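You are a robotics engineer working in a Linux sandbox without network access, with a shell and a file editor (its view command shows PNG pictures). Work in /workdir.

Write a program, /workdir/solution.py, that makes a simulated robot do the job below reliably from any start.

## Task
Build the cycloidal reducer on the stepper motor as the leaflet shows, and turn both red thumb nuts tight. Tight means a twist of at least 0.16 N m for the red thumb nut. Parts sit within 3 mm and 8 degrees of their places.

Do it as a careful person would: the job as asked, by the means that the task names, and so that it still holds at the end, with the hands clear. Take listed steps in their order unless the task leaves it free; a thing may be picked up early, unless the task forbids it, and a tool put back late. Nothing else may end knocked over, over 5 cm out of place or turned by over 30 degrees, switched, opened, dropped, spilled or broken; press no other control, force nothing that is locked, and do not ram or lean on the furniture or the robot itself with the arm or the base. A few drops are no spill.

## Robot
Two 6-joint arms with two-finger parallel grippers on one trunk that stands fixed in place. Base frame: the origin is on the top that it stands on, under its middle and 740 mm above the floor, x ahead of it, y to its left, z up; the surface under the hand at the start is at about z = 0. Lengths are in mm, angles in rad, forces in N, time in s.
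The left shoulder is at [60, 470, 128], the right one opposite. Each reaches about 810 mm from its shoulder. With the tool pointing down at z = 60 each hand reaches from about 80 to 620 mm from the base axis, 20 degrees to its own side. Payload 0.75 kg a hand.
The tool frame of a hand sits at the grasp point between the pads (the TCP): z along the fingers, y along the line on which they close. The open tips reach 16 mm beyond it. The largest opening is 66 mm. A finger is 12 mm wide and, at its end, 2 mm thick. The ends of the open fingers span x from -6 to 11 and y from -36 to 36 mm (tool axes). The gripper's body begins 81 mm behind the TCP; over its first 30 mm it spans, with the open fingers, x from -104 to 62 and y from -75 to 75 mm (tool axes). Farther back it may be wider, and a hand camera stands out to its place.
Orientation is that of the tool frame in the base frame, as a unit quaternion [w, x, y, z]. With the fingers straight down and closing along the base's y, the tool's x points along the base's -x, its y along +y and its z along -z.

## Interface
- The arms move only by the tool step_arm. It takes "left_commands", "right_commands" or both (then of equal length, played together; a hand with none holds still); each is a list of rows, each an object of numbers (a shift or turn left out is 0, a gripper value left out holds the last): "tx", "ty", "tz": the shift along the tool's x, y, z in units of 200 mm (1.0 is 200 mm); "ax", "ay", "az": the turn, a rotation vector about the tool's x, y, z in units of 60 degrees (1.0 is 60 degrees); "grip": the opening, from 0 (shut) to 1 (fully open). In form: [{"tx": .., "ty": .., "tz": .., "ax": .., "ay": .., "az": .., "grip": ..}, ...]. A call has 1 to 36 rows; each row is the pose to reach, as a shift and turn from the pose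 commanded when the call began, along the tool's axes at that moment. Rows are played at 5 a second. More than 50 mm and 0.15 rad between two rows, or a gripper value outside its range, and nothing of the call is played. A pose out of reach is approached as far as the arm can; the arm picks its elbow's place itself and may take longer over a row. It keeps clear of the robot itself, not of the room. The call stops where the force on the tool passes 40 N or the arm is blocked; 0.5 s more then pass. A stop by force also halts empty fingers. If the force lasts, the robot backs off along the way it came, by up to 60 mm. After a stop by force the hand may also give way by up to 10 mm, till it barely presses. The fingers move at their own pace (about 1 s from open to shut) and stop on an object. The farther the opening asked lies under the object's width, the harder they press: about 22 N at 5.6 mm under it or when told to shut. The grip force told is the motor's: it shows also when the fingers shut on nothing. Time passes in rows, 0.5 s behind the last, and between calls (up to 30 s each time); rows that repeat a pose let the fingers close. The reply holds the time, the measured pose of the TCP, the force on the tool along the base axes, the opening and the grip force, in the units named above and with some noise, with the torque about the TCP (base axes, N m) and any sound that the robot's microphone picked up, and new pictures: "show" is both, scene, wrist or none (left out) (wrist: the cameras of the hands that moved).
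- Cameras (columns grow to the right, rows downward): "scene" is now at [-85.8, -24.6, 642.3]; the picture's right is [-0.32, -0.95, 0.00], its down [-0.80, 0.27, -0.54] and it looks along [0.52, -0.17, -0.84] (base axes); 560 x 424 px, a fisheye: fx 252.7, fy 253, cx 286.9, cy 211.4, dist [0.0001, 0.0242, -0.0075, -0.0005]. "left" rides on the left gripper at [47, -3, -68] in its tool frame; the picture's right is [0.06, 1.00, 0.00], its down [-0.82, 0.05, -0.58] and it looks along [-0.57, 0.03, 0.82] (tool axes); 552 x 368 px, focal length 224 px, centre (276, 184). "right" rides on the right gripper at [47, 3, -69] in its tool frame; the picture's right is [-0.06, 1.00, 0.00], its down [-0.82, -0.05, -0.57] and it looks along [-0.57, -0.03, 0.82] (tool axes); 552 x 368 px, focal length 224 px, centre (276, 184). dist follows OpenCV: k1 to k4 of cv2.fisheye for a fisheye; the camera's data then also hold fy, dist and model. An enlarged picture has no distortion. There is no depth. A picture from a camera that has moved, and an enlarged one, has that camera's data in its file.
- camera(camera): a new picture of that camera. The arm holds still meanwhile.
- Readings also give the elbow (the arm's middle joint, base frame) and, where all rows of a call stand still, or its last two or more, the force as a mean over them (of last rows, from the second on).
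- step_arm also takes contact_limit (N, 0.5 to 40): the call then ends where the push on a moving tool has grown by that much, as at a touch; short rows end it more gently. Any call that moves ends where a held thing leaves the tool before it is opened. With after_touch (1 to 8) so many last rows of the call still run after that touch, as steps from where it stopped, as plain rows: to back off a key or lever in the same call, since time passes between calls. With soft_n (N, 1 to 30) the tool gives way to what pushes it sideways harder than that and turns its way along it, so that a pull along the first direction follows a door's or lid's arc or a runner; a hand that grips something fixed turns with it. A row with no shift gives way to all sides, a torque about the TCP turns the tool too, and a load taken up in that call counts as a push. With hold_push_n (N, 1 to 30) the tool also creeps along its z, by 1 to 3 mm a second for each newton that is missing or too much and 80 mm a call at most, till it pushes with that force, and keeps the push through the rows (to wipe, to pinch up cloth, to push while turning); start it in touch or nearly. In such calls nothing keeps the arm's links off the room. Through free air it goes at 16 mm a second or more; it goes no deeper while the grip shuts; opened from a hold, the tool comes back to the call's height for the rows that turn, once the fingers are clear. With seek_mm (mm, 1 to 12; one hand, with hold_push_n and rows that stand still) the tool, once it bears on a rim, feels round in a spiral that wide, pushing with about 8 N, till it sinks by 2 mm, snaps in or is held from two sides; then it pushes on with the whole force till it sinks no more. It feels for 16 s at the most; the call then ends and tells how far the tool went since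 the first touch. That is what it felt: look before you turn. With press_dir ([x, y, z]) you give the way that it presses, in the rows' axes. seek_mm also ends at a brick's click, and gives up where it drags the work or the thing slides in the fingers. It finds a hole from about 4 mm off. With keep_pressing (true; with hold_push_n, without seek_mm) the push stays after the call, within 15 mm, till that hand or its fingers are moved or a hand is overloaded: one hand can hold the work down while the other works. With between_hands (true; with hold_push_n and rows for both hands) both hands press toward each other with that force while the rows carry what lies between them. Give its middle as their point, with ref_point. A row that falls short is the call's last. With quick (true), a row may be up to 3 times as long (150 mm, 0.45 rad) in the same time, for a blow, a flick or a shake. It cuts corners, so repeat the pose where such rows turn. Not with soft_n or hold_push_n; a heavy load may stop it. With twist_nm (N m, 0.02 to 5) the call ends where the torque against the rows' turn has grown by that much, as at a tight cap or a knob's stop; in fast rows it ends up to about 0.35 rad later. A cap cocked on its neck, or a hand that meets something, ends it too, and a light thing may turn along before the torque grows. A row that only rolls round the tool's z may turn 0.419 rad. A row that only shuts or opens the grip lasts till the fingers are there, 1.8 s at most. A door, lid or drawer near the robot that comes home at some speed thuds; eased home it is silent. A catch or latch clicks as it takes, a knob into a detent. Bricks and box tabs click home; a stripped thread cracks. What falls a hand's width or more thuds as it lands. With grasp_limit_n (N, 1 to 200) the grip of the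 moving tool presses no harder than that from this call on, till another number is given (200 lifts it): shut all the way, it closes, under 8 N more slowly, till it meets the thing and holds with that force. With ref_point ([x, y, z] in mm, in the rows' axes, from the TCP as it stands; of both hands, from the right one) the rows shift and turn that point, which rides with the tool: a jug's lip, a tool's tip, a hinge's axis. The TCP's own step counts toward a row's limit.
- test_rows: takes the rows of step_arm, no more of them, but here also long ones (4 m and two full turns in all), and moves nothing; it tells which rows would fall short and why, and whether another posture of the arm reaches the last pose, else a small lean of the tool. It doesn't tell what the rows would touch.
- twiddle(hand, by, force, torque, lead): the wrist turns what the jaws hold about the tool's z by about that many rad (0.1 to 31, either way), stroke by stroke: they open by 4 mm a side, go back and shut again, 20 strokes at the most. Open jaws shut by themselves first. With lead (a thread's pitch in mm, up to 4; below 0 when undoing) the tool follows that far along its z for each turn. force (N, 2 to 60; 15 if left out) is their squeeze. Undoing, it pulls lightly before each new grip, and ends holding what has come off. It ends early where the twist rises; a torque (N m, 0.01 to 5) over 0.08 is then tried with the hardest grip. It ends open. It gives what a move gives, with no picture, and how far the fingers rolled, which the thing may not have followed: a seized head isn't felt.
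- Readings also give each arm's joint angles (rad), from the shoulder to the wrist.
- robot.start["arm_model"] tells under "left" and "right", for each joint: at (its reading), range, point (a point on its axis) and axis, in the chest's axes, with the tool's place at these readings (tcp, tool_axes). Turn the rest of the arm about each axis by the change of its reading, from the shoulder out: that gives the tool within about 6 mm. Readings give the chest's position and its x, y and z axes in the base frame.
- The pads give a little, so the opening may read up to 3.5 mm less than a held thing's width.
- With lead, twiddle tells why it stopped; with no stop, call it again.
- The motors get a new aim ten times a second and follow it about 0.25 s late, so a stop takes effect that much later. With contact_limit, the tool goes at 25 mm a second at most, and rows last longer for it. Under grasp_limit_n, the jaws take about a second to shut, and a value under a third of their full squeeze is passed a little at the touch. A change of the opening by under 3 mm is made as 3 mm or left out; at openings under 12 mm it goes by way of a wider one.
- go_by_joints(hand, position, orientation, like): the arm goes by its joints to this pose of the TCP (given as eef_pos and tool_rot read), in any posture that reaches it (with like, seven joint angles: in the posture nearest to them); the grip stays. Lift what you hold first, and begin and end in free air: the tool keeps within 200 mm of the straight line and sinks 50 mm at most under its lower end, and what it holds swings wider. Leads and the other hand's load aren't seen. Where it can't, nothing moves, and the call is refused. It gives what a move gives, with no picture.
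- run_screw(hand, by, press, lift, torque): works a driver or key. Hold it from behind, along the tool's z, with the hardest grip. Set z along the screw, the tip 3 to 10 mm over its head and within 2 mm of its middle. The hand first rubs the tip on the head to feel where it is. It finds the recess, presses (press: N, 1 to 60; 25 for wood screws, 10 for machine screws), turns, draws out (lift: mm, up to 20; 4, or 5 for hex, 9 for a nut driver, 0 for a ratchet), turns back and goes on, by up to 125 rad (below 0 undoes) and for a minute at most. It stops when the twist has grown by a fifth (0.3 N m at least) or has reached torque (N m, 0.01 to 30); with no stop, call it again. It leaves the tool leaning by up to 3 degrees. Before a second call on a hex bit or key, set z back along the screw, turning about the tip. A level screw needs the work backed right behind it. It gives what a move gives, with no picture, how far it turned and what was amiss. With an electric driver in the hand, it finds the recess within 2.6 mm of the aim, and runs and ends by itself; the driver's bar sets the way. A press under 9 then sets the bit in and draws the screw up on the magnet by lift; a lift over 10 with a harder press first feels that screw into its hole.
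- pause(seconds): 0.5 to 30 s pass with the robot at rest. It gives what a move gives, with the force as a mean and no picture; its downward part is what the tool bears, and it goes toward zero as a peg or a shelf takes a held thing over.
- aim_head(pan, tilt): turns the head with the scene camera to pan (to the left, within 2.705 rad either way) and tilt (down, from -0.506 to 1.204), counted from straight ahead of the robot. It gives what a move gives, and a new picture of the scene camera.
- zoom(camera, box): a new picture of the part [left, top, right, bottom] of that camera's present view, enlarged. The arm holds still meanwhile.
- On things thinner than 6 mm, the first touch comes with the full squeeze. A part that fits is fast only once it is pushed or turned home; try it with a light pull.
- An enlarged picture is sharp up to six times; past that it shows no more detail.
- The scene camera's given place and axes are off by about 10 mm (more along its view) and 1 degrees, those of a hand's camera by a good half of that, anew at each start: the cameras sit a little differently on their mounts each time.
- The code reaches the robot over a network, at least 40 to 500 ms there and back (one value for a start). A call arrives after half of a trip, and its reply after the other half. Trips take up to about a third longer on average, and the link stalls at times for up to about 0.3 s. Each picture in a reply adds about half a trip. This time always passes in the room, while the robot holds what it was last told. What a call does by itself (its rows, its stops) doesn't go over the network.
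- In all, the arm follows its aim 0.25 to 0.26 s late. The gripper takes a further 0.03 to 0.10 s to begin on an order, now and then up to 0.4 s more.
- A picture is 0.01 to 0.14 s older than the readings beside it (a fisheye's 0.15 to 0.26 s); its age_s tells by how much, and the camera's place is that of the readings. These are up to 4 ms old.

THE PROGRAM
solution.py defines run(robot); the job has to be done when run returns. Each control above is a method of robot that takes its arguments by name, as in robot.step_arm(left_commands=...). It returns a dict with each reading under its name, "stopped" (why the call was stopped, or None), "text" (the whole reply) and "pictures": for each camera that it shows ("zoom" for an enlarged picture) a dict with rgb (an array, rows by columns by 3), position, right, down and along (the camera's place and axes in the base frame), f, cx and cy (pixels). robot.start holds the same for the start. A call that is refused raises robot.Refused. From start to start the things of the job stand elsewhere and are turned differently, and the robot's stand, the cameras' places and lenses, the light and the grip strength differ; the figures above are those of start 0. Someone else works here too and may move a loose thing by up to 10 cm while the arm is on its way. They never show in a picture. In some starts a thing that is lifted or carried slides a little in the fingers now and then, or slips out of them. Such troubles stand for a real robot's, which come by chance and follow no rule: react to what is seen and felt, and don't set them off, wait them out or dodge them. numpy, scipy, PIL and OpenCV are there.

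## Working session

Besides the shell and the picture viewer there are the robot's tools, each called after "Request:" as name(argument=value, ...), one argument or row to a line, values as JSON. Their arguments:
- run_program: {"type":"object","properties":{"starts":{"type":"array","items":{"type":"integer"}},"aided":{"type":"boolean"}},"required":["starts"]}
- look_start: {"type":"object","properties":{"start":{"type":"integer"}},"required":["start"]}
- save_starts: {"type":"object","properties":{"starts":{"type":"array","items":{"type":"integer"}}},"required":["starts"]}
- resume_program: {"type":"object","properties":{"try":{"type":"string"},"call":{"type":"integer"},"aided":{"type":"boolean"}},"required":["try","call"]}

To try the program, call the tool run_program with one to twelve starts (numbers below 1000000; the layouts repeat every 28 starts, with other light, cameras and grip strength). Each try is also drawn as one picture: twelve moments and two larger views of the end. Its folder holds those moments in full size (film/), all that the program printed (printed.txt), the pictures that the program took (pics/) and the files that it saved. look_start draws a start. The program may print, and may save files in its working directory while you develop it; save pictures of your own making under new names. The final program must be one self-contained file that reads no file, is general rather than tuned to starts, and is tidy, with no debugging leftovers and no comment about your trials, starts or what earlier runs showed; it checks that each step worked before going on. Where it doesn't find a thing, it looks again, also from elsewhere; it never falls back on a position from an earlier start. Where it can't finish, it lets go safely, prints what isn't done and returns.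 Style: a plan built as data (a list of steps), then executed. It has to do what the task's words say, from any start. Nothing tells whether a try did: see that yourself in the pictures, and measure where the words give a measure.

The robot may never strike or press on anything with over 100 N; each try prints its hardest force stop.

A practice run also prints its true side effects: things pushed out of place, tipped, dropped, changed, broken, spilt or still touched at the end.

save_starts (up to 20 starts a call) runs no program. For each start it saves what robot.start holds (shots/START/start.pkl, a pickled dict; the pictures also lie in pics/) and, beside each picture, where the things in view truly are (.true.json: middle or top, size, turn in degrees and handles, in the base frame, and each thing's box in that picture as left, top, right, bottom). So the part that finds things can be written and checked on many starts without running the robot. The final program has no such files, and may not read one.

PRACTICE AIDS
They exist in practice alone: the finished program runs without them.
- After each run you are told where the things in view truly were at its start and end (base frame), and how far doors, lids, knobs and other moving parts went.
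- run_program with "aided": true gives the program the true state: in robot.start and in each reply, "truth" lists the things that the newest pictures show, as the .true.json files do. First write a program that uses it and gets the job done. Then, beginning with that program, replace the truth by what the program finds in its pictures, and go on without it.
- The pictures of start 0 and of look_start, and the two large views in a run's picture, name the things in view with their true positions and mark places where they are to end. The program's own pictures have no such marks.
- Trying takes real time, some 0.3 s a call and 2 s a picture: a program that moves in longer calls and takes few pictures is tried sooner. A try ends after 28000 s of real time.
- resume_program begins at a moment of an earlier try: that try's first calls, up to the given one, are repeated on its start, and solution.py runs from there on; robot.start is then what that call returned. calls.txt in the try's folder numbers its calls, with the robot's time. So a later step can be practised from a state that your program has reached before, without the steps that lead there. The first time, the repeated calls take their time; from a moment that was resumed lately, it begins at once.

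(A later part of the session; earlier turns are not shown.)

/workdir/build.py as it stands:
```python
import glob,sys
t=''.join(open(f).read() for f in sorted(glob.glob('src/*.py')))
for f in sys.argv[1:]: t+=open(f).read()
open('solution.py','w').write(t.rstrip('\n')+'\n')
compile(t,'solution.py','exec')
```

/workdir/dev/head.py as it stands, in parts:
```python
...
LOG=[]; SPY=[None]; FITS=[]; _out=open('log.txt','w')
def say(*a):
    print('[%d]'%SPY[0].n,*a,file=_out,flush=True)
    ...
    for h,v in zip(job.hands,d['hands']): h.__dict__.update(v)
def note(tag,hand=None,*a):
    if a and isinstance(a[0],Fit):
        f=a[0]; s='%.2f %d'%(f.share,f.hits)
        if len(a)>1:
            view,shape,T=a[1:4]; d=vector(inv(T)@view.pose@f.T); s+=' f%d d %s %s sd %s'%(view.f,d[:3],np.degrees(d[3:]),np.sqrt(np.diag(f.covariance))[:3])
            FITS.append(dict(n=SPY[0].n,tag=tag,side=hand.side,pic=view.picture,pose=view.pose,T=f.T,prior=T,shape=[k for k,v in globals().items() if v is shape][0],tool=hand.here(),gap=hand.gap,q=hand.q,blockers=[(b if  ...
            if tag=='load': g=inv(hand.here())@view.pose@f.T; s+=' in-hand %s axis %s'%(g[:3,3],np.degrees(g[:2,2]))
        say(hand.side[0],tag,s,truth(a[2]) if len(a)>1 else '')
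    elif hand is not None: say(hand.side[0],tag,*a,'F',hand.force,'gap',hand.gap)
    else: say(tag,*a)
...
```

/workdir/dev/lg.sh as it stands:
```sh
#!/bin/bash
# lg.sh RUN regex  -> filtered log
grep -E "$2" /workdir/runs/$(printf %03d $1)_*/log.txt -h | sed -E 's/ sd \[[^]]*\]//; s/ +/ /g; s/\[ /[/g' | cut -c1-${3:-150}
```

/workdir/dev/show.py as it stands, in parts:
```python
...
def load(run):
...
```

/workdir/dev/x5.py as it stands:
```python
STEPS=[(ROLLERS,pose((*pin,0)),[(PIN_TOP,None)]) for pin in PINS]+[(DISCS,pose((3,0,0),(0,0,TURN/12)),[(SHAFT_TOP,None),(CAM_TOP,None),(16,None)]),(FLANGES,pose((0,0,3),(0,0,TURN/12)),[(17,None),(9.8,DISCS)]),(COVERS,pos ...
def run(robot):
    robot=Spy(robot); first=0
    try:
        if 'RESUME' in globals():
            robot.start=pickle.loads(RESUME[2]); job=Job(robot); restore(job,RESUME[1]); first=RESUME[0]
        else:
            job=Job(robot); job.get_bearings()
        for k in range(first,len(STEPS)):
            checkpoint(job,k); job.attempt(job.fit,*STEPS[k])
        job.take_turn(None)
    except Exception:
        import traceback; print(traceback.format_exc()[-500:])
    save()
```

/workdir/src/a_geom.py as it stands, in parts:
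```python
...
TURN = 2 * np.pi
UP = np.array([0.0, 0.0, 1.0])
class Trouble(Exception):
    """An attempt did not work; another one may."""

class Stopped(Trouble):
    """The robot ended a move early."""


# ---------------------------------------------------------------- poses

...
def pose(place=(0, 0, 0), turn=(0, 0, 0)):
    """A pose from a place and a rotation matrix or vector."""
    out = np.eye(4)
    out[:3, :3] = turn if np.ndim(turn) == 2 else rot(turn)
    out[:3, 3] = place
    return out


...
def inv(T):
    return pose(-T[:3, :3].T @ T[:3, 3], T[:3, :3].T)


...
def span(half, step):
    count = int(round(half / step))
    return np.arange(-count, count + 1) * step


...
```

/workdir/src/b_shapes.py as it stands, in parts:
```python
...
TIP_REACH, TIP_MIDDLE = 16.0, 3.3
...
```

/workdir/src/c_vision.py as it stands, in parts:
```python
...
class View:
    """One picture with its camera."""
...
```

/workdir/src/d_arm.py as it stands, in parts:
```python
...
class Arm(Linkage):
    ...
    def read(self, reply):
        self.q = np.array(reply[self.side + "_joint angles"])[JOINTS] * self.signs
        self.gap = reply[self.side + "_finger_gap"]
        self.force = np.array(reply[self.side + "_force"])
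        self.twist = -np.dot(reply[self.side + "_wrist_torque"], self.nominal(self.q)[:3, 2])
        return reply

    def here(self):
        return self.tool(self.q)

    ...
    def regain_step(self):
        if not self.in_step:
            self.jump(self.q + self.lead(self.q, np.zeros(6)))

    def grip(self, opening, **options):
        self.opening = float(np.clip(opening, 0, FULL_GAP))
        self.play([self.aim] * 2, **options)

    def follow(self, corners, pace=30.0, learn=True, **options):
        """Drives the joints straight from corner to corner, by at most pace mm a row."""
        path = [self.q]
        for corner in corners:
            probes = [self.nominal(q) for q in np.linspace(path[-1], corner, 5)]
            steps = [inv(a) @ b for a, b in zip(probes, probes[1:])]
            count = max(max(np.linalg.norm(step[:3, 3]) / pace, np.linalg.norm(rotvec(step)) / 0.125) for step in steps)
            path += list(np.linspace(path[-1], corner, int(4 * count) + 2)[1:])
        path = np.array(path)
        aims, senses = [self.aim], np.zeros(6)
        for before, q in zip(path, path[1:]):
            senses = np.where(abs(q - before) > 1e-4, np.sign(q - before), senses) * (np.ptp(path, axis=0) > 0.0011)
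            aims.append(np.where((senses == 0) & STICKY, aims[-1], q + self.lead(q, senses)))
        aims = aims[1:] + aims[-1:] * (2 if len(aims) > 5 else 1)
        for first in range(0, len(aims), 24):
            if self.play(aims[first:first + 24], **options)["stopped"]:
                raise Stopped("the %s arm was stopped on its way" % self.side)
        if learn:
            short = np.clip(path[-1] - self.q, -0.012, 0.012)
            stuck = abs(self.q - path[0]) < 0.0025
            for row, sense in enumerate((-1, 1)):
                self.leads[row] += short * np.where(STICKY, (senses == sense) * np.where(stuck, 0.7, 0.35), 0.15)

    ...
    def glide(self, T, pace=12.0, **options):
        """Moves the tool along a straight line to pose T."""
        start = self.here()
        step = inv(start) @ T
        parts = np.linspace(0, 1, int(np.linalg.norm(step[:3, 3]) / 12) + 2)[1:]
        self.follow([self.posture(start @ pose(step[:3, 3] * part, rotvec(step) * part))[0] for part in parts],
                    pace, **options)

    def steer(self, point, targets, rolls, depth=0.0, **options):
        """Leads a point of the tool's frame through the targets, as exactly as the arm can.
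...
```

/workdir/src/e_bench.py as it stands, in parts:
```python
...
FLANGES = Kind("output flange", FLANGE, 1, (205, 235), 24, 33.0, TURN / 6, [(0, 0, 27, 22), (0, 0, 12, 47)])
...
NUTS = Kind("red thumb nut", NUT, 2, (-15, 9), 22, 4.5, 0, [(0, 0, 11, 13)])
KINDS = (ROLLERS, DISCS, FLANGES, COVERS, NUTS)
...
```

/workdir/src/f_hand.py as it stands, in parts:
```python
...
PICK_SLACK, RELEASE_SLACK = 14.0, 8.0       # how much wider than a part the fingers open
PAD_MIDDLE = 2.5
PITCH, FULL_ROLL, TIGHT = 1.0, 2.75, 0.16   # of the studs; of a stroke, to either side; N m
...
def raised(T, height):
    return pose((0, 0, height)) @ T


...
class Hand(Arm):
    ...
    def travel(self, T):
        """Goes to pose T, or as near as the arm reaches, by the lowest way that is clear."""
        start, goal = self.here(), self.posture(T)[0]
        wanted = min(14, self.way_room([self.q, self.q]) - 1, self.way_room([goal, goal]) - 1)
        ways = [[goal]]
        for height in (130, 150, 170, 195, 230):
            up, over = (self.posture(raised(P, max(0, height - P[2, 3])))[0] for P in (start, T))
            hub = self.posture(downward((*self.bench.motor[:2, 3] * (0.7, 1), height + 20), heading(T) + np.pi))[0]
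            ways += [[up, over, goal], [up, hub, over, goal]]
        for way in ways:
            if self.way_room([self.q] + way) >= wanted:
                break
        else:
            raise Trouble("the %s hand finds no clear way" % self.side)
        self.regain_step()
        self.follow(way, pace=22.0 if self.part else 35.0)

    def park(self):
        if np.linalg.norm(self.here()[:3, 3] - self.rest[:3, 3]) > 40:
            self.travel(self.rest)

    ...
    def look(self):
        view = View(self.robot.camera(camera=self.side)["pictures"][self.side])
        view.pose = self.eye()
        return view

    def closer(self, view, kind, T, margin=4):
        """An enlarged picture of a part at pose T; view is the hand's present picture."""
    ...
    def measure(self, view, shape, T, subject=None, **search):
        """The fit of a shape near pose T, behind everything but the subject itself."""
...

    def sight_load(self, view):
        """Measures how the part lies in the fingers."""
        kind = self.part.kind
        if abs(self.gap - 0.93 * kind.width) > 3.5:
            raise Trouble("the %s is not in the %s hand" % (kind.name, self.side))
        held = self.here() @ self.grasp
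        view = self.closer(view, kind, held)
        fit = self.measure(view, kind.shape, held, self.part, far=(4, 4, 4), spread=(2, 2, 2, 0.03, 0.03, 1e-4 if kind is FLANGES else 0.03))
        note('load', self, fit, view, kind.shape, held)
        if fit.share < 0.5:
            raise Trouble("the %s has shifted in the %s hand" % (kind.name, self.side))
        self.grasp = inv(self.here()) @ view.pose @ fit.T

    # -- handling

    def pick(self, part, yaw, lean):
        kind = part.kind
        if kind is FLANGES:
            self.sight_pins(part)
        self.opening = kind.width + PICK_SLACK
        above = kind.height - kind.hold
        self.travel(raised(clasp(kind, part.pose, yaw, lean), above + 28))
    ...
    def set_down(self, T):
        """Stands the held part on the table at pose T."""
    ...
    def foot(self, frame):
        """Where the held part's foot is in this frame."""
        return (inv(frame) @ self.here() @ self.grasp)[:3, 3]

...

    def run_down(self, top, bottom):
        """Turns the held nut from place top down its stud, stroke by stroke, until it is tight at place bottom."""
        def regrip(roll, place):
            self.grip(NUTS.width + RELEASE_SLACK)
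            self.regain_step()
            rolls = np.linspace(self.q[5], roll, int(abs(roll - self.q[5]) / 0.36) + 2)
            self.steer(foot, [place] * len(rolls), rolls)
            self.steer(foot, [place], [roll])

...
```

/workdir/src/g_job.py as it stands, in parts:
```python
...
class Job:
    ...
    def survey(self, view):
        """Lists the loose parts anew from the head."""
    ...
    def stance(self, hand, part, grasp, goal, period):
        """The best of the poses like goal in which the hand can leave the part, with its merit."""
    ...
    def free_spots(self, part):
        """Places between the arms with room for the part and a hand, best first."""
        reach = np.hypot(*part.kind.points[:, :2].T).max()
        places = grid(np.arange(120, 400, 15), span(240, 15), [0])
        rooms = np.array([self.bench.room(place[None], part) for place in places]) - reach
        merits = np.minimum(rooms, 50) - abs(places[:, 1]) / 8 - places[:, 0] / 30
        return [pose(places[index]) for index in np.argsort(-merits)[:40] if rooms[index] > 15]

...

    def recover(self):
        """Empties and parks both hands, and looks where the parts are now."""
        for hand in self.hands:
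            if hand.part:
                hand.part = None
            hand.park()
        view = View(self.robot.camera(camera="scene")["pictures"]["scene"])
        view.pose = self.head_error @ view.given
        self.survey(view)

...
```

Request:
resume_program(
  try="016_start9",
  call=204,
  aided=true,
)

```text
start 9: the program ran to its end; ended at 1050 s after 363 calls; force stops 0; side effects: none; picture: runs/023_start9/film.png
truly, at the start (base frame, mm): roller middle [315.0, 164.0, 8.0], turned 89.0 degrees; roller middle [392.0, 150.0, 8.0], turned 25.0 degrees; roller middle [323.0, 280.0, 8.0], turned -32.0 degrees; roller middle [398.0, -7.0, 8.0], turned -94.0 degrees; lobed disc middle [181.0, -66.0, 10.0], turned 9.0 degrees; output flange middle [80.0, -216.0, 24.0], turned 2.0 degrees; cover middle [369.0, -215.0, 8.0], turned 49.0 degrees; red thumb nut middle [297.0, -326.0, 7.0], turned -19.0 degrees; red thumb nut middle [173.0, 2.0, 7.0], turned 78.0 degrees; leaflet middle [566.0, 53.0, 133.0], turned -89.0 degrees; brass thumb nut middle [265.0, 375.0, 7.0], turned 90.0 degrees; brass thumb nut middle [205.0, 375.0, 7.0], turned 90.0 degrees; toothed rack middle [270.0, 476.0, 16.0], turned 86.0 degrees; cover plate middle [355.0, 475.0, 9.0], turned -2.0 degrees; toothed rack middle [194.0, 475.0, 16.0], turned -87.0 degrees
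truly, at the end (base frame, mm): roller middle [272.0, -16.0, 68.0], turned 162.0 degrees; roller middle [246.0, 4.0, 68.0], turned -64.0 degrees; roller middle [303.0, 50.0, 68.0], turned -165.0 degrees; roller middle [271.0, 57.0, 68.0], turned 129.0 degrees; roller middle [318.0, 20.0, 68.0], turned -18.0 degrees; roller middle [246.0, 37.0, 68.0], turned 102.0 degrees; roller middle [304.0, -10.0, 68.0], turned 158.0 degrees; lobed disc middle [283.0, 20.0, 70.0], turned 120.0 degrees; output flange middle [281.0, 20.0, 87.0], turned 180.0 degrees; cover middle [280.0, 20.0, 94.0], turned 90.0 degrees; red thumb nut middle [280.0, -36.0, 97.0], turned 105.0 degrees; red thumb nut middle [280.0, 76.0, 97.0], turned 125.0 degrees; brass thumb nut middle [265.0, 375.0, 7.0], turned 90.0 degrees; toothed rack middle [270.0, 476.0, 16.0], turned 86.0 degrees; brass thumb nut middle [205.0, 375.0, 7.0], turned 90.0 degrees; cover plate middle [355.0, 475.0, 9.0], turned -2.0 degrees
```

```bash
cd /workdir; dev/lg.sh 23 'choice|relay|grasp|gate|feel|seat|check|stroke|twist|tight|TROUB|STOP' 150 | sed -E 's/ F \[[^]]*\]//' | head -100; cat runs/023_start9/printed.txt
```

```text
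[0] l choice lobed disc [177.77 -60.6 ] 4.843288674284263 gap 20.6
[9] l grasp [3.13 0.02 27.44] gap 24.9
[12] l grasp [2.59 0.01 29.51] gap 24.9
[16] l grasp [1.46 0.02 28.3 ] gap 23.2
[26] l gate [-0.05 -0.68 4.1 ] [-0.03 0.19 0.18] gap 23.2
[27] l feel 0 [-0.07 -0.54 -4.5 ] gap 23.2
[28] l gate [-0.92 0.4 2.16] [-0. 0.03 -0.21] gap 23.2
[29] l feel 0 [0.07 0.22 -1.84] gap 23.2
[30] l feel 1 [0.7 0.21 -5.81] gap 23.2
[30] l gate [-0.5 -0.54 -2.81] [-0.34 -0.7 -0.19] gap 23.2
[31] l feel 0 [-0.26 0.6 -5.41] gap 23.2
[34] l seat [-0. -0.21 -0.25] gap 23.2
[38] l check 0.85 310 f469 d [-0.4 0.28 -0.78] [-0.1 0.21 -0.28] T:l120/0
[38] r relay output flange [77.44 -208.48] 1.5707963267948966 -0.15 [120. -60.] gap 21.5
[51] r grasp [-2.97 -0.01 48.22] gap 23.2
[61] l choice output flange [121.09 -59.11] 5.109072619776321 gap 34.2
[75] l grasp [3.98 0.02 49.09] gap 21.8
[84] l gate [-0.31 1.49 4.52] [0.12 -0.21 0.19] gap 21.8
[85] l feel 0 [-0.53 -0.7 -2.84] gap 21.8
[85] l gate [0.28 -0.65 4.36] [-0.42 0.23 0.5 ] gap 21.8
[86] l feel 0 [-0.96 -0.25 -3.49] gap 21.8
[89] l seat [-0.11 0.02 -0.5 ] gap 21.8
[93] l check 0.86 343 f544 d [0.65 0.31 -0.16] [-0.26 -0.1 -0. ] T:o-180/0
[93] r choice cover [365.55 -208.22] 0.45847681218557873 gap 38.3
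[102] r grasp [3.26 0.01 22.46] gap 34.5
[111] r gate [-1.46 0.12 3.98] [-0.04 0.16 0.3 ] gap 34.5
[112] r feel 0 [0.3 -0.8 -7.17] gap 34.5
[112] r gate [0.83 -1.38 0.93] [-0.86 0.29 0.28] gap 34.5
[113] r feel 0 [0.09 -0.33 -6.69] gap 34.5
[116] r seat [0.41 0.28 0.53] gap 34.5
[120] r check 0.86 269 f409 d [0.41 0.39 0.09] [0.83 0.26 0.24] T:c90/0
[120] l choice red thumb nut [174.18 7.85] 6.021385919380436 gap 31.6
[127] l grasp [2.71 0.01 20.33] gap 21.5
[134] l gate [1.09 0.78 2.21] [0.29 -0.24 -0.07] gap 21.5
[135] l feel 0 [0.58 0.39 -1.87] gap 21.5
[136] l seat [0.34 -0.07 -0.29] gap 21.5
[138] l stroke False 0.11848709875640256 2.752 5.730950287756841 [-0.81 0.11 -0.09] gap 21.2
[147] l stroke False 0.13967127417957795 2.745 4.856075565580696 [-0.32 -0.12 -0.95] gap 21.2
[156] l stroke False 0.128937906605454 2.751 3.979609293973624 [-0.07 -0.16 0.5 ] gap 20.9
[165] l stroke False 0.1485759118547174 2.745 3.1048937267405705 [-0.36 -0.06 -0.11] gap 20.0
[174] l stroke False 0.11735604562183814 2.747 2.2298598496213344 [0.1 -0.87 -0.02] gap 20.0
[183] l stroke False 0.11709565371037353 2.749 1.3543485076728246 [-0.2 -0.36 -0.97] gap 20.0
[192] l stroke False 0.12776015989235143 2.747 0.4788371657243147 [0.19 -0.6 -0.56] gap 20.0
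[201] step_arm STOPPED: stopped in row 4 (left hand): the held thing left the tool; the commanded pose is now the measured one
[201] l stroke True 0.0023769547861824175 2.752 0.0 [12.32 -14.03 0.61] gap 0.0
[212] l twist [0.08 0.06 0.06 0.05 0.07 0.06] -0.712 gap 29.9
[221] l twist [0.08 0.05 0.03 0.16 0.24] -0.459 gap 20.0
[230] l twist [0.31 0.34 0.3 0.29 0.3 ] -0.243 gap 20.9
[239] l twist [0.22 0.26 0.18 0.18 0.13] 0.042 gap 21.5
[239] l tight 0.2433840549922533 gap 21.5
[242] l check 0.97 220 f223 d [-0.24 -0.17 0.13] [0.25 -0.65 0. ] 
[242] r choice red thumb nut [295.89 -321.41] 0.5235987755982988 gap 46.4
[249] r grasp [0.87 0.01 20.54] gap 21.2
[256] r gate [0.94 1.6 3.08] [0.05 -0.11 0.24] gap 21.2
[257] r feel 0 [-0.48 -0.12 -1.42] gap 21.2
[258] r seat [0.33 0.26 -0.46] gap 21.2
[260] r stroke False 0.14669378627985197 2.749 5.738899655337377 [-0.01 -0.64 -1.28] gap 21.2
[269] r stroke False 0.08763895155947518 2.747 4.863388313388867 [0.19 0.73 1.38] gap 21.2
[278] r stroke False 0.11771376653322435 2.747 3.98819528132654 [-0.2 0.33 0.78] gap 21.2
[287] r stroke False 0.1000941867411886 2.752 3.1123656294918334 [0.18 0.56 0.67] gap 21.2
[296] r stroke False 0.12584907751463625 2.751 2.2365359776571268 [-0.4 -0.08 0.97] gap 21.2
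[305] r stroke False 0.07918722464782968 2.751 1.3607063258224201 [-0.03 0.64 0.86] gap 21.2
[314] r stroke False 0.21970575152109204 2.749 0.4848766739877135 [-0.65 0.39 0.75] gap 20.9
[322] step_arm STOPPED: stopped in row 5 (right hand): the held thing left the tool; the commanded pose is now the measured one
[322] r stroke True -0.07708856429403643 0.23 0.009958323801498636 [-10.25 -15.89 1.64] gap 0.0
[332] r twist [0.09 0.11 0.08 0.11 0.09 0.06] -0.707 gap 29.9
[341] r twist [0.13 0.1 0.11 0.07 0.04] -0.459 gap 20.3
[350] r twist [0.19 0.28 0.35 0.32 0.32] -0.236 gap 20.6
[359] r twist [0.26 0.25 0.26 0.21 0.18] 0.035 gap 21.5
[359] r tight 0.20270825668252268 gap 21.5
[362] r check 0.95 217 f223 d [0.2 -0.11 0.24] [0.32 0.39 0. ] 
```

```bash
cd /workdir && cat > dev/ed.py <<'E'
def sub(p,a,b,n=1):
    s=open(p).read(); assert s.count(a)>=1,(p,a); open(p,'w').write(s.replace(a,b) if n==0 else s.replace(a,b,n))
def cut(p,a,b,new):
    s=open(p).read(); i=s.index(a); j=s.index(b,i) if b else len(s); open(p,'w').write(s[:i]+new+s[j:])
A,B,C,D,E,F,G=['/workdir/src/%s.py'%n for n in 'a_geom b_shapes c_vision d_arm e_bench f_hand g_job'.split()]
E
python3 - <<'E'
exec(open('dev/ed.py').read())
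sub(A,'''

class Stopped(Trouble):
    """The robot ended a move early."""
''','')
sub(D,'raise Stopped(','raise Trouble(')
cut(F,'    def run_down(',None,'''    def roll_to(self, roll, place):
        """Lets go of the nut at this place and rolls the open fingers round it."""
        self.grip(NUTS.width + RELEASE_SLACK)
        self.grasp = pose((PAD_MIDDLE, 0, TIP_REACH + NUTS.hold), (np.pi, 0, 0))
        rolls = np.linspace(self.q[5], roll, int(abs(roll - self.q[5]) / 0.36) + 2)
        self.steer(self.grasp[:3, 3], [place] * len(rolls), rolls)
        self.steer(self.grasp[:3, 3], [place], [roll])

    def creep(self, place, count):
        """Rolls on in small steps; returns the mean twist that the wrist reads."""
        readings = []
        for _ in range(count):
            self.steer(self.grasp[:3, 3], [place], [self.q[5] + 0.045])
            readings.append(self.twist)
        note('twist', self, np.array(readings), self.q[5])
        return np.mean(readings)

    def tighten(self, place):
        """Turns the nut with three grips that span one of its flats; returns the best twist beyond the wrist's friction."""
        start = np.clip(self.q[5], -2.0, 1.5)
        self.roll_to(start - 0.3, place)
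        friction, twists = self.creep(place, 6), []
        for roll in start + np.arange(3) * TURN / 24:
            self.roll_to(roll, place)
            self.grip(0)
            twists.append(self.creep(place, 5) - friction)
        return max(twists)

    def run_down(self, place, bottom):
        """Turns the held nut from this place down its stud, stroke by stroke, until it is tight."""
        tries = 0
        for _ in range(200):
            left = place[2] - bottom[2]
            if self.q[5] > FULL_ROLL - 0.1:
                self.roll_to(-FULL_ROLL, place)
                self.grip(0)
            gap, rolls = self.gap, np.linspace(self.q[5], min(self.q[5] + (0.7 if left > 0.6 else 0.25), FULL_ROLL), 3)[1:]
            place = place - (rolls[-1] - self.q[5]) * PITCH / TURN * UP * (left > -0.5)
            self.steer(self.grasp[:3, 3], [place] * 2, rolls, 1.0)
            pushed = np.hypot(*self.foot(pose(place))[:2]) > 2.5
            note('stroke', self, '%.2f %.2f left %.2f' % (self.twist, self.q[5], left), self.foot(pose(place)))
            if pushed or self.twist > 0.23 or (left < 0.6 and abs(self.gap - gap) > 0.45):
                twist, tries = self.tighten(place), tries + 1
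                if twist > TIGHT + 0.015:
                    return twist
                if tries > 5:
                    break
        raise Trouble("the nut does not get tight")
''')
cut(F,'    def sight_load(','    # -- handling','''    def holds(self):
        return self.part is not None and self.opening == 0 and self.gap > 0.6 * self.part.kind.width

    def sight_load(self, view):
        """Measures how the part lies in the fingers, between which it may have slid or swivelled."""
        kind = self.part.kind
        if not self.holds():
            raise Trouble("the %s is not in the %s hand" % (kind.name, self.side))
        spread = (2, 2, 2, 0.03, 0.03, 1e-4 if kind is FLANGES else 0.03)
        held = self.here() @ self.grasp
        zoom = self.closer(view, kind, held)
        fit = self.measure(zoom, kind.shape, held, self.part, far=(4, 4, 4), spread=spread)
        note('load', self, fit, zoom, kind.shape, held)
        if fit.share < 0.65:
            tips = pose((PAD_MIDDLE, 0, TIP_REACH))
            swivels = [self.here() @ tips @ pose(turn=(0, angle, 0)) @ inv(tips) @ self.grasp for angle in span(0.72, 0.12)]
            held = view.pose @ max((self.measure(view, kind.shape, T, self.part, far=(8, 8, 10), spread=spread, tries=2)
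                                    for T in swivels), key=lambda fit: fit.hits * fit.share).T
            zoom = self.closer(view, kind, held)
            fit = self.measure(zoom, kind.shape, held, self.part, far=(2, 2, 3), spread=spread)
            note('load', self, fit, zoom, kind.shape, held)
        if fit.share < 0.5:
            raise Trouble("the %s cannot be made out in the %s hand" % (kind.name, self.side))
        self.grasp = inv(self.here()) @ zoom.pose @ fit.T

''')
cut(G,'    def recover(',None,'''    def put_aside(self, hand):
        """Stands the held part on a free place of the table."""
        hand.sight_load(hand.look())
        for spot in self.free_spots(hand.part):
            T = self.stance(hand, hand.part, hand.grasp, spot, 0)[1]
            if T is not None:
                return hand.set_down(T)
        raise Trouble("there is no room for the %s" % hand.part.kind.name)

    def recover(self):
        """Empties and parks both hands, and looks where the parts are now."""
        for hand in self.hands:
            hand.regain_step()
            if not hand.holds():
                hand.part = None
                hand.grip(max(hand.gap, 20))
            if hand.here()[2, 3] < 150:
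                hand.glide(raised(hand.here(), min(150 - hand.here()[2, 3], 45)), learn=False)
            if hand.part:
                self.put_aside(hand)
            hand.park()
        view = View(self.robot.camera(camera="scene")["pictures"]["scene"])
        view.pose = self.head_error @ view.given
        self.survey(view)
        note('world')

    def attempt(self, action, *arguments):
        for _ in range(3):
            try:
                return action(*arguments)
            except Trouble as trouble:
                note('TROUBLE', None, trouble)
                self.recover()
        raise Trouble("giving up")
''')
sub('dev/head.py',"""def note(tag,hand=None,*a):
""","""def note(tag,hand=None,*a):
    if tag=='world':
        T={(t['name'],)+tuple(int(v) for v in t['centre'])+(t.get('tilt'),) for l in LOG[-3:] for t in (l[2].get('truth') or []) if t['name'] in [k.name for k in KINDS]}
        return say('world',' '.join('%s(%d,%d,%d/%s)'%(t[0][:3],*t[1:]) for t in sorted(T)))
""")
E
python3 build.py dev/head.py dev/x5.py
```

```text
(no output)
```

Request:
run_program(
  starts=[0,1,2,3],
  aided=true,
)

```text
start 0: the program ran to its end; ended at 1298 s after 808 calls; force stops 0; side effects: none; picture: runs/024_start0/film.png
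truly, at the start (base frame, mm): roller middle [329.0, 176.0, 8.0], turned 151.0 degrees; roller middle [283.0, 72.0, 8.0], turned 23.0 degrees; roller middle [364.0, 90.0, 8.0], turned 71.0 degrees; roller middle [337.0, -112.0, 8.0], turned 73.0 degrees; roller middle [410.0, 33.0, 8.0], turned 39.0 degrees; lobed disc middle [247.0, 147.0, 10.0], turned -15.0 degrees; output flange middle [298.0, -179.0, 24.0], turned 145.0 degrees; cover middle [233.0, -335.0, 8.0], turned -25.0 degrees; red thumb nut middle [88.0, -300.0, 7.0], turned -45.0 degrees; red thumb nut middle [390.0, -154.0, 7.0], turned 1.0 degrees; leaflet middle [552.0, -62.0, 133.0], turned -85.0 degrees; brass thumb nut middle [265.0, 325.0, 7.0], turned 90.0 degrees; brass thumb nut middle [205.0, 325.0, 7.0], turned 90.0 degrees; toothed rack middle [271.0, 425.0, 16.0], turned 86.0 degrees; cover plate middle [355.0, 425.0, 9.0], turned -2.0 degrees; toothed rack middle [195.0, 424.0, 16.0], turned -87.0 degrees
truly, at the end (base frame, mm): roller middle [304.0, 0.0, 68.0], turned -157.0 degrees; roller middle [271.0, -67.0, 68.0], turned 40.0 degrees; roller middle [246.0, -46.0, 68.0], turned -65.0 degrees; roller middle [318.0, -30.0, 68.0], turned 116.0 degrees; roller middle [271.0, 7.0, 68.0], turned 173.0 degrees; roller middle [246.0, -14.0, 68.0], turned 97.0 degrees; roller middle [304.0, -60.0, 68.0], turned 174.0 degrees; lobed disc middle [283.0, -30.0, 70.0], turned 60.0 degrees; output flange middle [280.0, -30.0, 87.0], turned 179.0 degrees; cover middle [281.0, -30.0, 94.0], turned 90.0 degrees; red thumb nut middle [280.0, -86.0, 97.0], turned 76.0 degrees; red thumb nut middle [280.0, 26.0, 97.0], turned 22.0 degrees; toothed rack middle [271.0, 425.0, 16.0], turned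 86.0 degrees; cover plate middle [355.0, 425.0, 9.0], turned -2.0 degrees; brass thumb nut middle [265.0, 325.0, 7.0], turned 90.0 degrees; toothed rack middle [195.0, 424.0, 16.0], turned -87.0 degrees

start 1: the program ran to its end; ended at 266 s after 227 calls; force stops 0; side effects: none; picture: runs/024_start1/film.png
truly, at the start (base frame, mm): roller middle [468.0, 295.0, 8.0], turned 10.0 degrees; roller middle [286.0, -74.0, 8.0], turned 99.0 degrees; roller middle [229.0, 129.0, 8.0], turned -8.0 degrees; roller middle [331.0, 264.0, 8.0], turned 102.0 degrees; roller middle [411.0, -5.0, 8.0], turned 108.0 degrees; roller middle [397.0, 61.0, 8.0], turned -86.0 degrees; lobed disc middle [207.0, 243.0, 10.0], turned 99.0 degrees; output flange middle [332.0, 113.0, 24.0], turned -22.0 degrees; cover middle [265.0, -256.0, 8.0], turned -69.0 degrees; red thumb nut middle [452.0, -272.0, 7.0], turned -169.0 degrees; red thumb nut middle [245.0, 59.0, 7.0], turned -25.0 degrees; brass thumb nut middle [315.0, 375.0, 7.0], turned 90.0 degrees; brass thumb nut middle [255.0, 375.0, 7.0], turned 90.0 degrees; leaflet middle [567.0, 36.0, 133.0], turned -87.0 degrees; toothed rack middle [320.0, 476.0, 16.0], turned 86.0 degrees; toothed rack middle [244.0, 475.0, 16.0], turned -87.0 degrees
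truly, at the end (base frame, mm): roller middle [295.0, 36.0, 68.0], turned -140.0 degrees; roller middle [353.0, 50.0, 68.0], turned 112.0 degrees; roller middle [296.0, 4.0, 68.0], turned 126.0 degrees; roller middle [368.0, 20.0, 68.0], turned 148.0 degrees; roller middle [321.0, -17.0, 68.0], turned -124.0 degrees; lobed disc middle [207.0, 243.0, 10.0], turned 99.0 degrees; output flange middle [332.0, 113.0, 24.0], turned -22.0 degrees; cover middle [265.0, -256.0, 8.0], turned -69.0 degrees; red thumb nut middle [452.0, -272.0, 7.0], turned -169.0 degrees; red thumb nut middle [245.0, 59.0, 7.0], turned -25.0 degrees; brass thumb nut middle [315.0, 375.0, 7.0], turned 90.0 degrees; brass thumb nut middle [255.0, 375.0, 7.0], turned 90.0 degrees; toothed rack middle [320.0, 476.0, 16.0], turned 86.0 degrees; toothed rack middle [244.0, 475.0, 16.0], turned -87.0 degrees; cover plate middle [405.0, 475.0, 9.0], turned -2.0 degrees; leaflet middle [593.0, 640.0, 133.0], turned -90.0 degrees
Traceback (most recent call last):
  File "solution.py", line 1395, in run
    checkpoint(job,k); job.attempt(job.fit,*STEPS[k])
                       ~~~~~~~~~~~^^^^^^^^^^^^^^^^^^^
  File "solution.py", line 1334, in attempt
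    raise Trouble("giving up")
<run_path>.Trouble: giving up

start 2: the program ran to its end; ended at 1331 s after 809 calls; force stops 0; side effects: none; picture: runs/024_start2/film.png
truly, at the start (base frame, mm): roller middle [329.0, 208.0, 8.0], turned -122.0 degrees; roller middle [376.0, 70.0, 8.0], turned 117.0 degrees; lobed disc middle [307.0, 85.0, 10.0], turned -57.0 degrees; output flange middle [178.0, 12.0, 24.0], turned 48.0 degrees; cover middle [302.0, -280.0, 8.0], turned 136.0 degrees; red thumb nut middle [286.0, -141.0, 7.0], turned 41.0 degrees; red thumb nut middle [332.0, -142.0, 7.0], turned 93.0 degrees; leaflet middle [548.0, -13.0, 133.0], turned -92.0 degrees; brass thumb nut middle [265.0, 325.0, 7.0], turned 90.0 degrees; brass thumb nut middle [205.0, 325.0, 7.0], turned 90.0 degrees; toothed rack middle [271.0, 425.0, 16.0], turned 86.0 degrees; cover plate middle [355.0, 425.0, 9.0], turned -2.0 degrees; toothed rack middle [195.0, 424.0, 16.0], turned -87.0 degrees; leaflet middle [544.0, 590.0, 133.0], turned -90.0 degrees
truly, at the end (base frame, mm): roller middle [246.0, -14.0, 68.0], turned -52.0 degrees; roller middle [318.0, -30.0, 68.0], turned -110.0 degrees; roller middle [272.0, -67.0, 68.0], turned 101.0 degrees; roller middle [304.0, 0.0, 68.0], turned -11.0 degrees; roller middle [271.0, 7.0, 68.0], turned 162.0 degrees; roller middle [245.0, -47.0, 68.0], turned -22.0 degrees; roller middle [304.0, -60.0, 68.0], turned 109.0 degrees; lobed disc middle [283.0, -30.0, 70.0], turned 60.0 degrees; output flange middle [280.0, -30.0, 87.0], turned 0.0 degrees; cover middle [281.0, -29.0, 94.0], turned 90.0 degrees; red thumb nut middle [280.0, -86.0, 97.0], turned 19.0 degrees; red thumb nut middle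 [280.0, 26.0, 97.0], turned -2.0 degrees; toothed rack middle [271.0, 425.0, 16.0], turned 86.0 degrees; cover plate middle [355.0, 425.0, 9.0], turned -2.0 degrees; brass thumb nut middle [265.0, 325.0, 7.0], turned 90.0 degrees; toothed rack middle [195.0, 424.0, 16.0], turned -87.0 degrees

start 3: the program ran to its end; ended at 1108 s after 673 calls; force stops 0; side effects: none; picture: runs/024_start3/film.png
truly, at the start (base frame, mm): roller middle [305.0, 136.0, 8.0], turned -35.0 degrees; roller middle [416.0, -82.0, 8.0], turned 89.0 degrees; lobed disc middle [392.0, 203.0, 10.0], turned -4.0 degrees; output flange middle [296.0, 199.0, 24.0], turned 5.0 degrees; cover middle [341.0, -201.0, 8.0], turned -137.0 degrees; red thumb nut middle [171.0, -196.0, 7.0], turned -149.0 degrees; red thumb nut middle [217.0, -168.0, 7.0], turned 167.0 degrees; cover plate middle [355.0, 475.0, 9.0], turned -2.0 degrees; brass thumb nut middle [265.0, 375.0, 7.0], turned 90.0 degrees; leaflet middle [566.0, 38.0, 133.0], turned -88.0 degrees; toothed rack middle [270.0, 476.0, 16.0], turned 86.0 degrees; brass thumb nut middle [205.0, 375.0, 7.0], turned 90.0 degrees; leaflet middle [543.0, 640.0, 133.0], turned -90.0 degrees; toothed rack middle [194.0, 475.0, 16.0], turned -87.0 degrees
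truly, at the end (base frame, mm): roller middle [271.0, 57.0, 68.0], turned 170.0 degrees; roller middle [303.0, 50.0, 68.0], turned -158.0 degrees; roller middle [319.0, 20.0, 68.0], turned 101.0 degrees; roller middle [246.0, 3.0, 68.0], turned -79.0 degrees; roller middle [271.0, -17.0, 68.0], turned 18.0 degrees; roller middle [246.0, 36.0, 68.0], turned -136.0 degrees; roller middle [304.0, -10.0, 68.0], turned 154.0 degrees; lobed disc middle [283.0, 20.0, 70.0], turned 57.0 degrees; output flange middle [280.0, 20.0, 87.0], turned 0.0 degrees; cover middle [281.0, 20.0, 94.0], turned -90.0 degrees; red thumb nut middle [280.0, -36.0, 97.0], turned -63.0 degrees; red thumb nut middle [280.0, 76.0, 97.0], turned -49.0 degrees; toothed rack middle [270.0, 476.0, 16.0], turned 86.0 degrees; brass thumb nut middle [265.0, 375.0, 7.0], turned 90.0 degrees; brass thumb nut middle [205.0, 375.0, 7.0], turned 90.0 degrees; cover plate middle [355.0, 475.0, 9.0], turned -2.0 degrees
```

```bash
cd /workdir; ls runs | tail -4; for d in runs/024_*; do echo $d; grep -E 'TROUB|STOP|world|relay|tight|parts' $d/log.txt | sed -E 's/ F \[[^]]*\]//' | cut -c1-260; grep CHECKP $d/log.txt | tail -1; done
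```

```text
024_start0
024_start1
024_start2
024_start3
runs/024_start0
[7] parts rol(414,37) rol(331,180) rol(367,94) rol(286,75) rol(189,16) lob(247,149) rol(343,-107) rol(144,-61) out(301,-173) red(97,-299) red(397,-149) cov(239,-329)
[199] l relay roller [414.18  37.96] 3.926990816987241 0.0 [120.   0.] gap 20.8
[320] r relay cover [ 239.97 -329.72] 0.5235987755982988 -0.15 [135. 105.] gap 31.7
[595] r tight 0.1959456127926778 gap 21.1
[598] r relay red thumb nut [  97.58 -299.77] 1.3089969389957472 -0.44999999999999996 [120.   0.] gap 30.1
[804] r tight 0.19020223783953377 gap 19.8
[598] CHECKPOINT 11
runs/024_start1
[7] parts rol(468,292) rol(332,261) rol(230,128) rol(147,108) rol(418,-7) rol(404,62) lob(206,240) out(329,110) red(247,57) rol(287,-75) red(453,-274) cov(264,-255)
[116] TROUBLE the roller is not where it was
[123] parts rol(323,56) rol(370,19) rol(355,48) rol(179,201) rol(418,-7) lob(206,240) out(329,110) red(247,57) rol(287,-75) red(453,-274) cov(264,-255)
[123] world cov(265,-256,8/0) lob(207,243,10/0) out(332,113,24/0) red(245,59,7/0) red(452,-272,7/0) rol(177,203,8/0) rol(286,-74,8/0) rol(322,58,68/0) rol(353,50,68/0) rol(368,20,68/0) rol(397,61,8/0) rol(411,-5,8/0)
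[210] TROUBLE no roller can be reached
[217] parts rol(323,56) rol(370,19) rol(355,48) rol(297,2) rol(323,-17) rol(297,35) lob(206,240) out(329,110) red(247,57) red(453,-274) cov(264,-255)
[217] world cov(265,-256,8/0) lob(207,243,10/0) out(332,113,24/0) red(245,59,7/0) red(452,-272,7/0) rol(295,36,68/0) rol(296,4,68/0) rol(321,-17,68/0) rol(322,58,68/0) rol(353,50,68/0) rol(368,20,68/0) rol(397,61,8/0)
[217] TROUBLE no roller can be reached
[222] parts rol(323,56) rol(370,19) rol(355,48) rol(297,2) rol(323,-17) rol(297,35) lob(206,240) out(329,110) red(247,57) red(453,-274) cov(264,-255)
[222] world cov(265,-256,8/0) lob(207,243,10/0) out(332,113,24/0) red(245,59,7/0) red(452,-272,7/0) rol(295,36,68/0) rol(296,4,68/0) rol(321,-17,68/0) rol(322,58,68/0) rol(353,50,68/0) rol(368,20,68/0) rol(397,61,8/0)
[222] TROUBLE no roller can be reached
[227] parts rol(323,56) rol(370,19) rol(355,48) rol(297,2) rol(323,-17) rol(297,35) lob(206,240) out(329,110) red(247,57) red(453,-274) cov(264,-255)
[227] world cov(265,-256,8/0) lob(207,243,10/0) out(332,113,24/0) red(245,59,7/0) red(452,-272,7/0) rol(295,36,68/0) rol(296,4,68/0) rol(321,-17,68/0) rol(322,58,68/0) rol(353,50,68/0) rol(368,20,68/0) rol(397,61,8/0)
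[210] CHECKPOINT 6
runs/024_start2
[7] parts rol(335,205) rol(384,67) rol(218,185) rol(219,146) rol(110,162) rol(212,75) lob(312,81) out(184,7) rol(111,-103) red(297,-144) red(343,-144) cov(313,-281)
[39] TROUBLE the right hand finds no clear way
[55] parts rol(335,205) rol(384,67) rol(218,185) rol(219,146) rol(110,162) rol(212,75) rol(119,-44) lob(312,81) out(184,7) red(297,-144) red(343,-144) cov(313,-281)
[55] world cov(302,-280,8/0) lob(307,85,10/0) out(178,12,24/0) red(286,-141,7/0) red(332,-142,7/0) rol(102,167,8/0) rol(109,-39,8/0) rol(204,80,8/0) rol(211,150,8/0) rol(212,190,8/0) rol(329,208,8/0) rol(376,70,8/0)
[114] TROUBLE the roller is not where it was
[121] parts rol(313,-2) rol(328,-32) rol(384,67) rol(152,150) rol(219,146) rol(110,162) rol(119,-44) lob(312,81) out(184,7) red(297,-144) red(343,-144) cov(313,-281)
[121] world cov(302,-280,8/0) lob(307,85,10/0) out(178,12,24/0) red(286,-141,7/0) red(332,-142,7/0) rol(102,167,8/0) rol(109,-39,8/0) rol(144,154,8/0) rol(211,150,8/0) rol(304,0,68/0) rol(318,-30,68/0) rol(376,70,8/0)
[230] l relay roller [384.55  67.58] 5.235987755982989 0.0 [120. -45.] gap 21.4
[633] r tight 0.1835673398334341 gap 20.8
[636] r relay red thumb nut [ 297.34 -144.26] 1.3089969389957472 0.15 [120.   0.] gap 29.8
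[652] TROUBLE the right hand finds no clear way
[660] parts rol(313,-2) rol(328,-32) rol(314,-62) rol(255,-16) rol(256,-49) rol(281,4) rol(282,-69) lob(293,-32) out(290,-32) red(289,23) cov(290,-32) red(120,1)
[660] world cov(281,-29,94/0) lob(283,-30,70/0) out(280,-30,87/0) red(110,7,7/0) red(280,26,97/0) rol(245,-47,68/0) rol(246,-14,68/0) rol(271,7,68/0) rol(272,-67,68/0) rol(304,-60,68/0) rol(304,0,68/0) rol(318,-30,68/0)
[805] r tight 0.19530247693058556 gap 21.3
[636] CHECKPOINT 11
runs/024_start3
[7] parts rol(139,247) rol(271,130) rol(313,127) rol(212,75) rol(212,-7) lob(396,191) out(301,188) rol(422,-92) rol(192,-134) red(178,-205) red(224,-177) cov(345,-209)
[195] l relay roller [139.76 247.24] 4.974188368183839 -0.15 [120.   0.] gap 20.8
[347] r relay red thumb nut [ 224.71 -177.1 ] 1.0471975511965976 0.0 [135.   0.] gap 46.2
[512] l tight 0.27925025593985103 gap 20.6
[669] r tight 0.2749600331187137 gap 20.2
[515] CHECKPOINT 11
```

```bash
cd /workdir && cat > dev/st.py <<'E'
# st.py RUN : compact statistics per start
import sys,glob,re,pickle,numpy as np
for d in sorted(glob.glob('/workdir/runs/%03d_*'%int(sys.argv[1])),key=lambda d:int(d.split('start')[1])):
    L=open(d+'/log.txt').read().split('\n'); out=[]; low={}
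    for l in L:
        w=l.split()
        if len(w)<3: continue
        if w[2]=='choice': out.append(' '+w[1]+w[3][:3]+':')
        elif w[2]=='relay': out.append(' ~')
        elif w[2]=='gate': out.append('_')
        elif w[2]=='feel': out[-1]=w[3]
        elif w[2]=='seat': out.append('.')
        elif w[2]=='tight': out.append('T%.2f'%float(w[3]))
        elif w[1]=='TROUBLE': out.append(' !!')
        elif w[2] in('motor','part','load','check','fingers'):
            try: low.setdefault(w[2],[]).append(float(w[3]))
            except ValueError: pass
    try:
        LOG=pickle.load(open(d+'/log.pkl','rb'))[1]; g=[np.percentile([r[2].get(s+'_grasp_force',0) for r in LOG],97) for s in('left','right')]
    except Exception: g=[0,0]
    print(d.split('/')[-1],''.join(out),'| grip %.0f %.0f'%tuple(g),' '.join('%s%.2f'%(k[0],min(v)) for k,v in low.items()))
E
python3 dev/st.py 24; for s in 0 2 3; do grep -E 'twist' runs/024_start$s/log.txt | sed -E 's/ F \[[^]]*\]//' | cut -c1-100; done; grep stroke runs/024_start0/log.txt | sed -E 's/ F \[[^]]*\]//' | awk 'NR%4==0 || (NR>52 && NR<66)' | head -30
```

```text
024_start0  rrol:0. lrol:0. lrol:0. rrol:0. lrol:0. rrol:1. ~ rrol:1. llob:010. rout:00. ~ rcov:20. rred:0.T0.20 ~ rred:0.T0.19 | grip 22 22 m0.69 f0.99 p0.73 l0.75 c0.70
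024_start1  lrol:0. lrol:1. lrol:1. lrol: !! rrol:1. lrol:1. rrol:0. !! !! !! | grip 24 24 m0.78 f0.99 p0.24 l0.72 c0.65
024_start2  rrol: !! rrol:1. lrol:1. lrol: !! lrol:0. lrol:0. lrol:0. rrol:0. ~ rrol:0. llob:000. rout:00. rcov:52.00. rred:0.T0.18 ~ rred: !! rred:0.T0.20 | grip 21 21 m0.69 f1.00 p0.24 l0.71 c0.77
024_start3  rrol:1. lrol:0. lrol:0. rrol:0. lrol:0. lrol:0. ~ lrol:1. llob:006. lout:00. rcov:00. ~ lred:0.T0.28 rred:0.T0.27 | grip 33 33 m0.66 f0.99 p0.66 l0.74 c0.66
[412] r twist [0.07 0.07 0.02 0.04 0.   0.09] 0.052 gap 29.8
[421] r twist [0.04 0.11 0.13 0.12 0.12] 0.305 gap 20.2
[430] r twist [0.12 0.11 0.1  0.11 0.1 ] 0.56 gap 20.2
[439] r twist [0.07 0.08 0.09 0.13 0.04] 0.827 gap 20.2
[531] r twist [0.04 0.1  0.09 0.11 0.07 0.11] -0.41 gap 30.1
[540] r twist [0.27 0.29 0.26 0.24 0.23] -0.194 gap 21.4
[549] r twist [0.15 0.15 0.17 0.14 0.07] 0.089 gap 21.1
[558] r twist [-0.04  0.06  0.06  0.15  0.3 ] 0.36 gap 20.2
[568] r twist [0.07 0.08 0.05 0.08 0.11 0.09] 0.597 gap 30.4
[577] r twist [0.26 0.19 0.15 0.12 0.1 ] 0.834 gap 21.4
[586] r twist [0.03 0.03 0.01 0.03 0.18] 1.112 gap 20.2
[595] r twist [0.33 0.29 0.24 0.3  0.2 ] 1.344 gap 21.1
[739] r twist [0.11 0.07 0.09 0.08 0.05 0.09] -1.967 gap 30.4
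[748] r twist [0.18 0.18 0.13 0.06 0.05] -1.738 gap 21.1
[757] r twist [ 0.03 -0.    0.14  0.25  0.34] -1.478 gap 20.2
[766] r twist [0.3  0.26 0.25 0.25 0.2 ] -1.223 gap 21.4
[777] r twist [0.12 0.1  0.06 0.12 0.07 0.08] -0.684 gap 30.1
[786] r twist [0.29 0.29 0.3  0.31 0.22] -0.48 gap 21.1
[795] r twist [0.26 0.18 0.19 0.14 0.12] -0.192 gap 21.4
[804] r twist [0.07 0.06 0.03 0.08 0.09] 0.084 gap 19.8
[525] r twist [ 0.1   0.09  0.03  0.09  0.1  -0.02] -0.644 gap 30.4
[534] r twist [0.13 0.15 0.04 0.13 0.11] -0.391 gap 21.4
[543] r twist [0.13 0.13 0.14 0.1  0.11] -0.131 gap 21.3
[552] r twist [0.11 0.11 0.07 0.08 0.11] 0.15 gap 20.2
[569] r twist [0.1  0.13 0.07 0.1  0.09 0.11] 1.468 gap 30.2
[578] r twist [0.25 0.3  0.28 0.22 0.29] 1.695 gap 21.3
[587] r twist [0.1  0.06 0.05 0.21 0.08] 1.979 gap 21.3
[596] r twist [0.07 0.03 0.08 0.11 0.21] 2.238 gap 20.2
[606] r twist [0.09 0.1  0.12 0.09 0.06 0.1 ] 1.466 gap 30.6
[615] r twist [0.12 0.23 0.37 0.32 0.35] 1.677 gap 20.5
[624] r twist [0.26 0.28 0.26 0.25 0.25] 1.953 gap 21.4
[633] r twist [0.13 0.14 0.13 0.11 0.07] 2.229 gap 20.8
[778] r twist [0.12 0.1  0.09 0.12 0.1  0.04] 1.475 gap 30.2
[787] r twist [0.16 0.14 0.12 0.14 0.07] 1.731 gap 20.5
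[796] r twist [0.2  0.33 0.28 0.35 0.3 ] 1.95 gap 20.2
[805] r twist [0.31 0.3  0.27 0.28 0.26] 2.217 gap 21.3
[485] l twist [0.12 0.11 0.05 0.12 0.1  0.1 ] -2.03 gap 30.0
[494] l twist [ 0.07  0.07 -0.06  0.09  0.17] -1.77 gap 19.7
[503] l twist [0.24 0.24 0.24 0.32 0.29] -1.534 gap 19.9
[512] l twist [0.33 0.39 0.33 0.4  0.45] -1.29 gap 20.6
[642] r twist [0.09 0.11 0.09 0.12 0.1  0.14] -2.002 gap 29.8
[651] r twist [0.23 0.24 0.21 0.18 0.14] -1.777 gap 21.0
[660] r twist [0.09 0.05 0.06 0.05 0.2 ] -1.499 gap 19.7
[669] r twist [0.31 0.37 0.39 0.39 0.44] -1.286 gap 20.2
[392] r stroke 0.09 2.36 left 6.17 [-0.13 -0.92 -0.66] gap 21.4
[402] r stroke 0.11 -0.64 left 5.77 [-0.68 -1.76 -0.7 ] gap 19.8
[442] r stroke 0.09 2.75 left 5.32 [-1.08 -0.9   0.61] gap 19.8
[452] r stroke 0.12 0.05 left 4.91 [-0.73  0.03  0.  ] gap 20.2
[456] r stroke 0.12 2.75 left 4.46 [-1.02 -0.17 -0.65] gap 19.8
[466] r stroke 0.10 0.06 left 4.03 [-1.67 -1.07 -4.24] gap 19.8
[470] r stroke 0.14 2.75 left 3.59 [-0.05  0.71 -2.76] gap 19.8
[480] r stroke 0.12 0.06 left 3.16 [-0.82 -0.45  0.1 ] gap 20.2
[484] r stroke 0.11 2.75 left 2.71 [-0.33  0.03 -0.11] gap 19.8
[494] r stroke 0.11 0.05 left 2.28 [-0.28 -0.33  1.68] gap 20.2
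[498] r stroke 0.12 2.75 left 1.84 [ 0.01 -0.3   1.03] gap 19.8
[508] r stroke 0.13 0.06 left 1.41 [-0.86 -1.36  1.5 ] gap 19.8
[512] r stroke 0.11 2.75 left 0.96 [-0.29  1.25  1.25] gap 19.8
[519] r stroke 0.09 -2.05 left 0.87 [0.04 0.14 4.59] gap 19.8
[520] r stroke 0.09 -1.35 left 0.76 [-0.14 -0.71  2.75] gap 19.8
[521] r stroke 0.22 -0.65 left 0.65 [-0.61 -1.01  2.73] gap 19.8
[522] r stroke 0.31 -0.41 left 0.54 [-0.38 -1.88  2.18] gap 20.2
[559] r stroke 0.23 0.60 left 0.50 [ 0.5   0.57 -1.04] gap 21.4
[632] r stroke 0.10 -1.42 left 6.50 [0.08 0.32 0.28] gap 20.2
[633] r stroke 0.12 -0.72 left 6.39 [0.18 0.68 0.38] gap 19.8
[634] r stroke 0.13 -0.02 left 6.28 [0.82 0.64 0.5 ] gap 19.8
[635] r stroke 0.13 0.69 left 6.17 [0.51 0.28 0.03] gap 19.8
[636] r stroke 0.11 1.39 left 6.05 [ 0.77 -0.84 -0.3 ] gap 19.8
[637] r stroke 0.11 2.09 left 5.94 [ 0.63 -0.61 -0.19] gap 19.8
[638] r stroke 0.11 2.75 left 5.83 [ 0.12 -1.07 -0.23] gap 19.8
[645] r stroke 0.08 -2.05 left 5.73 [ 0.33 -0.35  0.3 ] gap 19.8
[648] r stroke 0.11 0.08 left 5.39 [ 0.4  -0.2   0.02] gap 20.2
[652] r stroke 0.12 2.76 left 4.95 [-0.17 -0.11  0.28] gap 19.8
[662] r stroke 0.11 0.07 left 4.53 [ 0.27 -0.05  1.18] gap 20.2
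[666] r stroke 0.12 2.76 left 4.08 [0.51 0.23 0.55] gap 19.8
```

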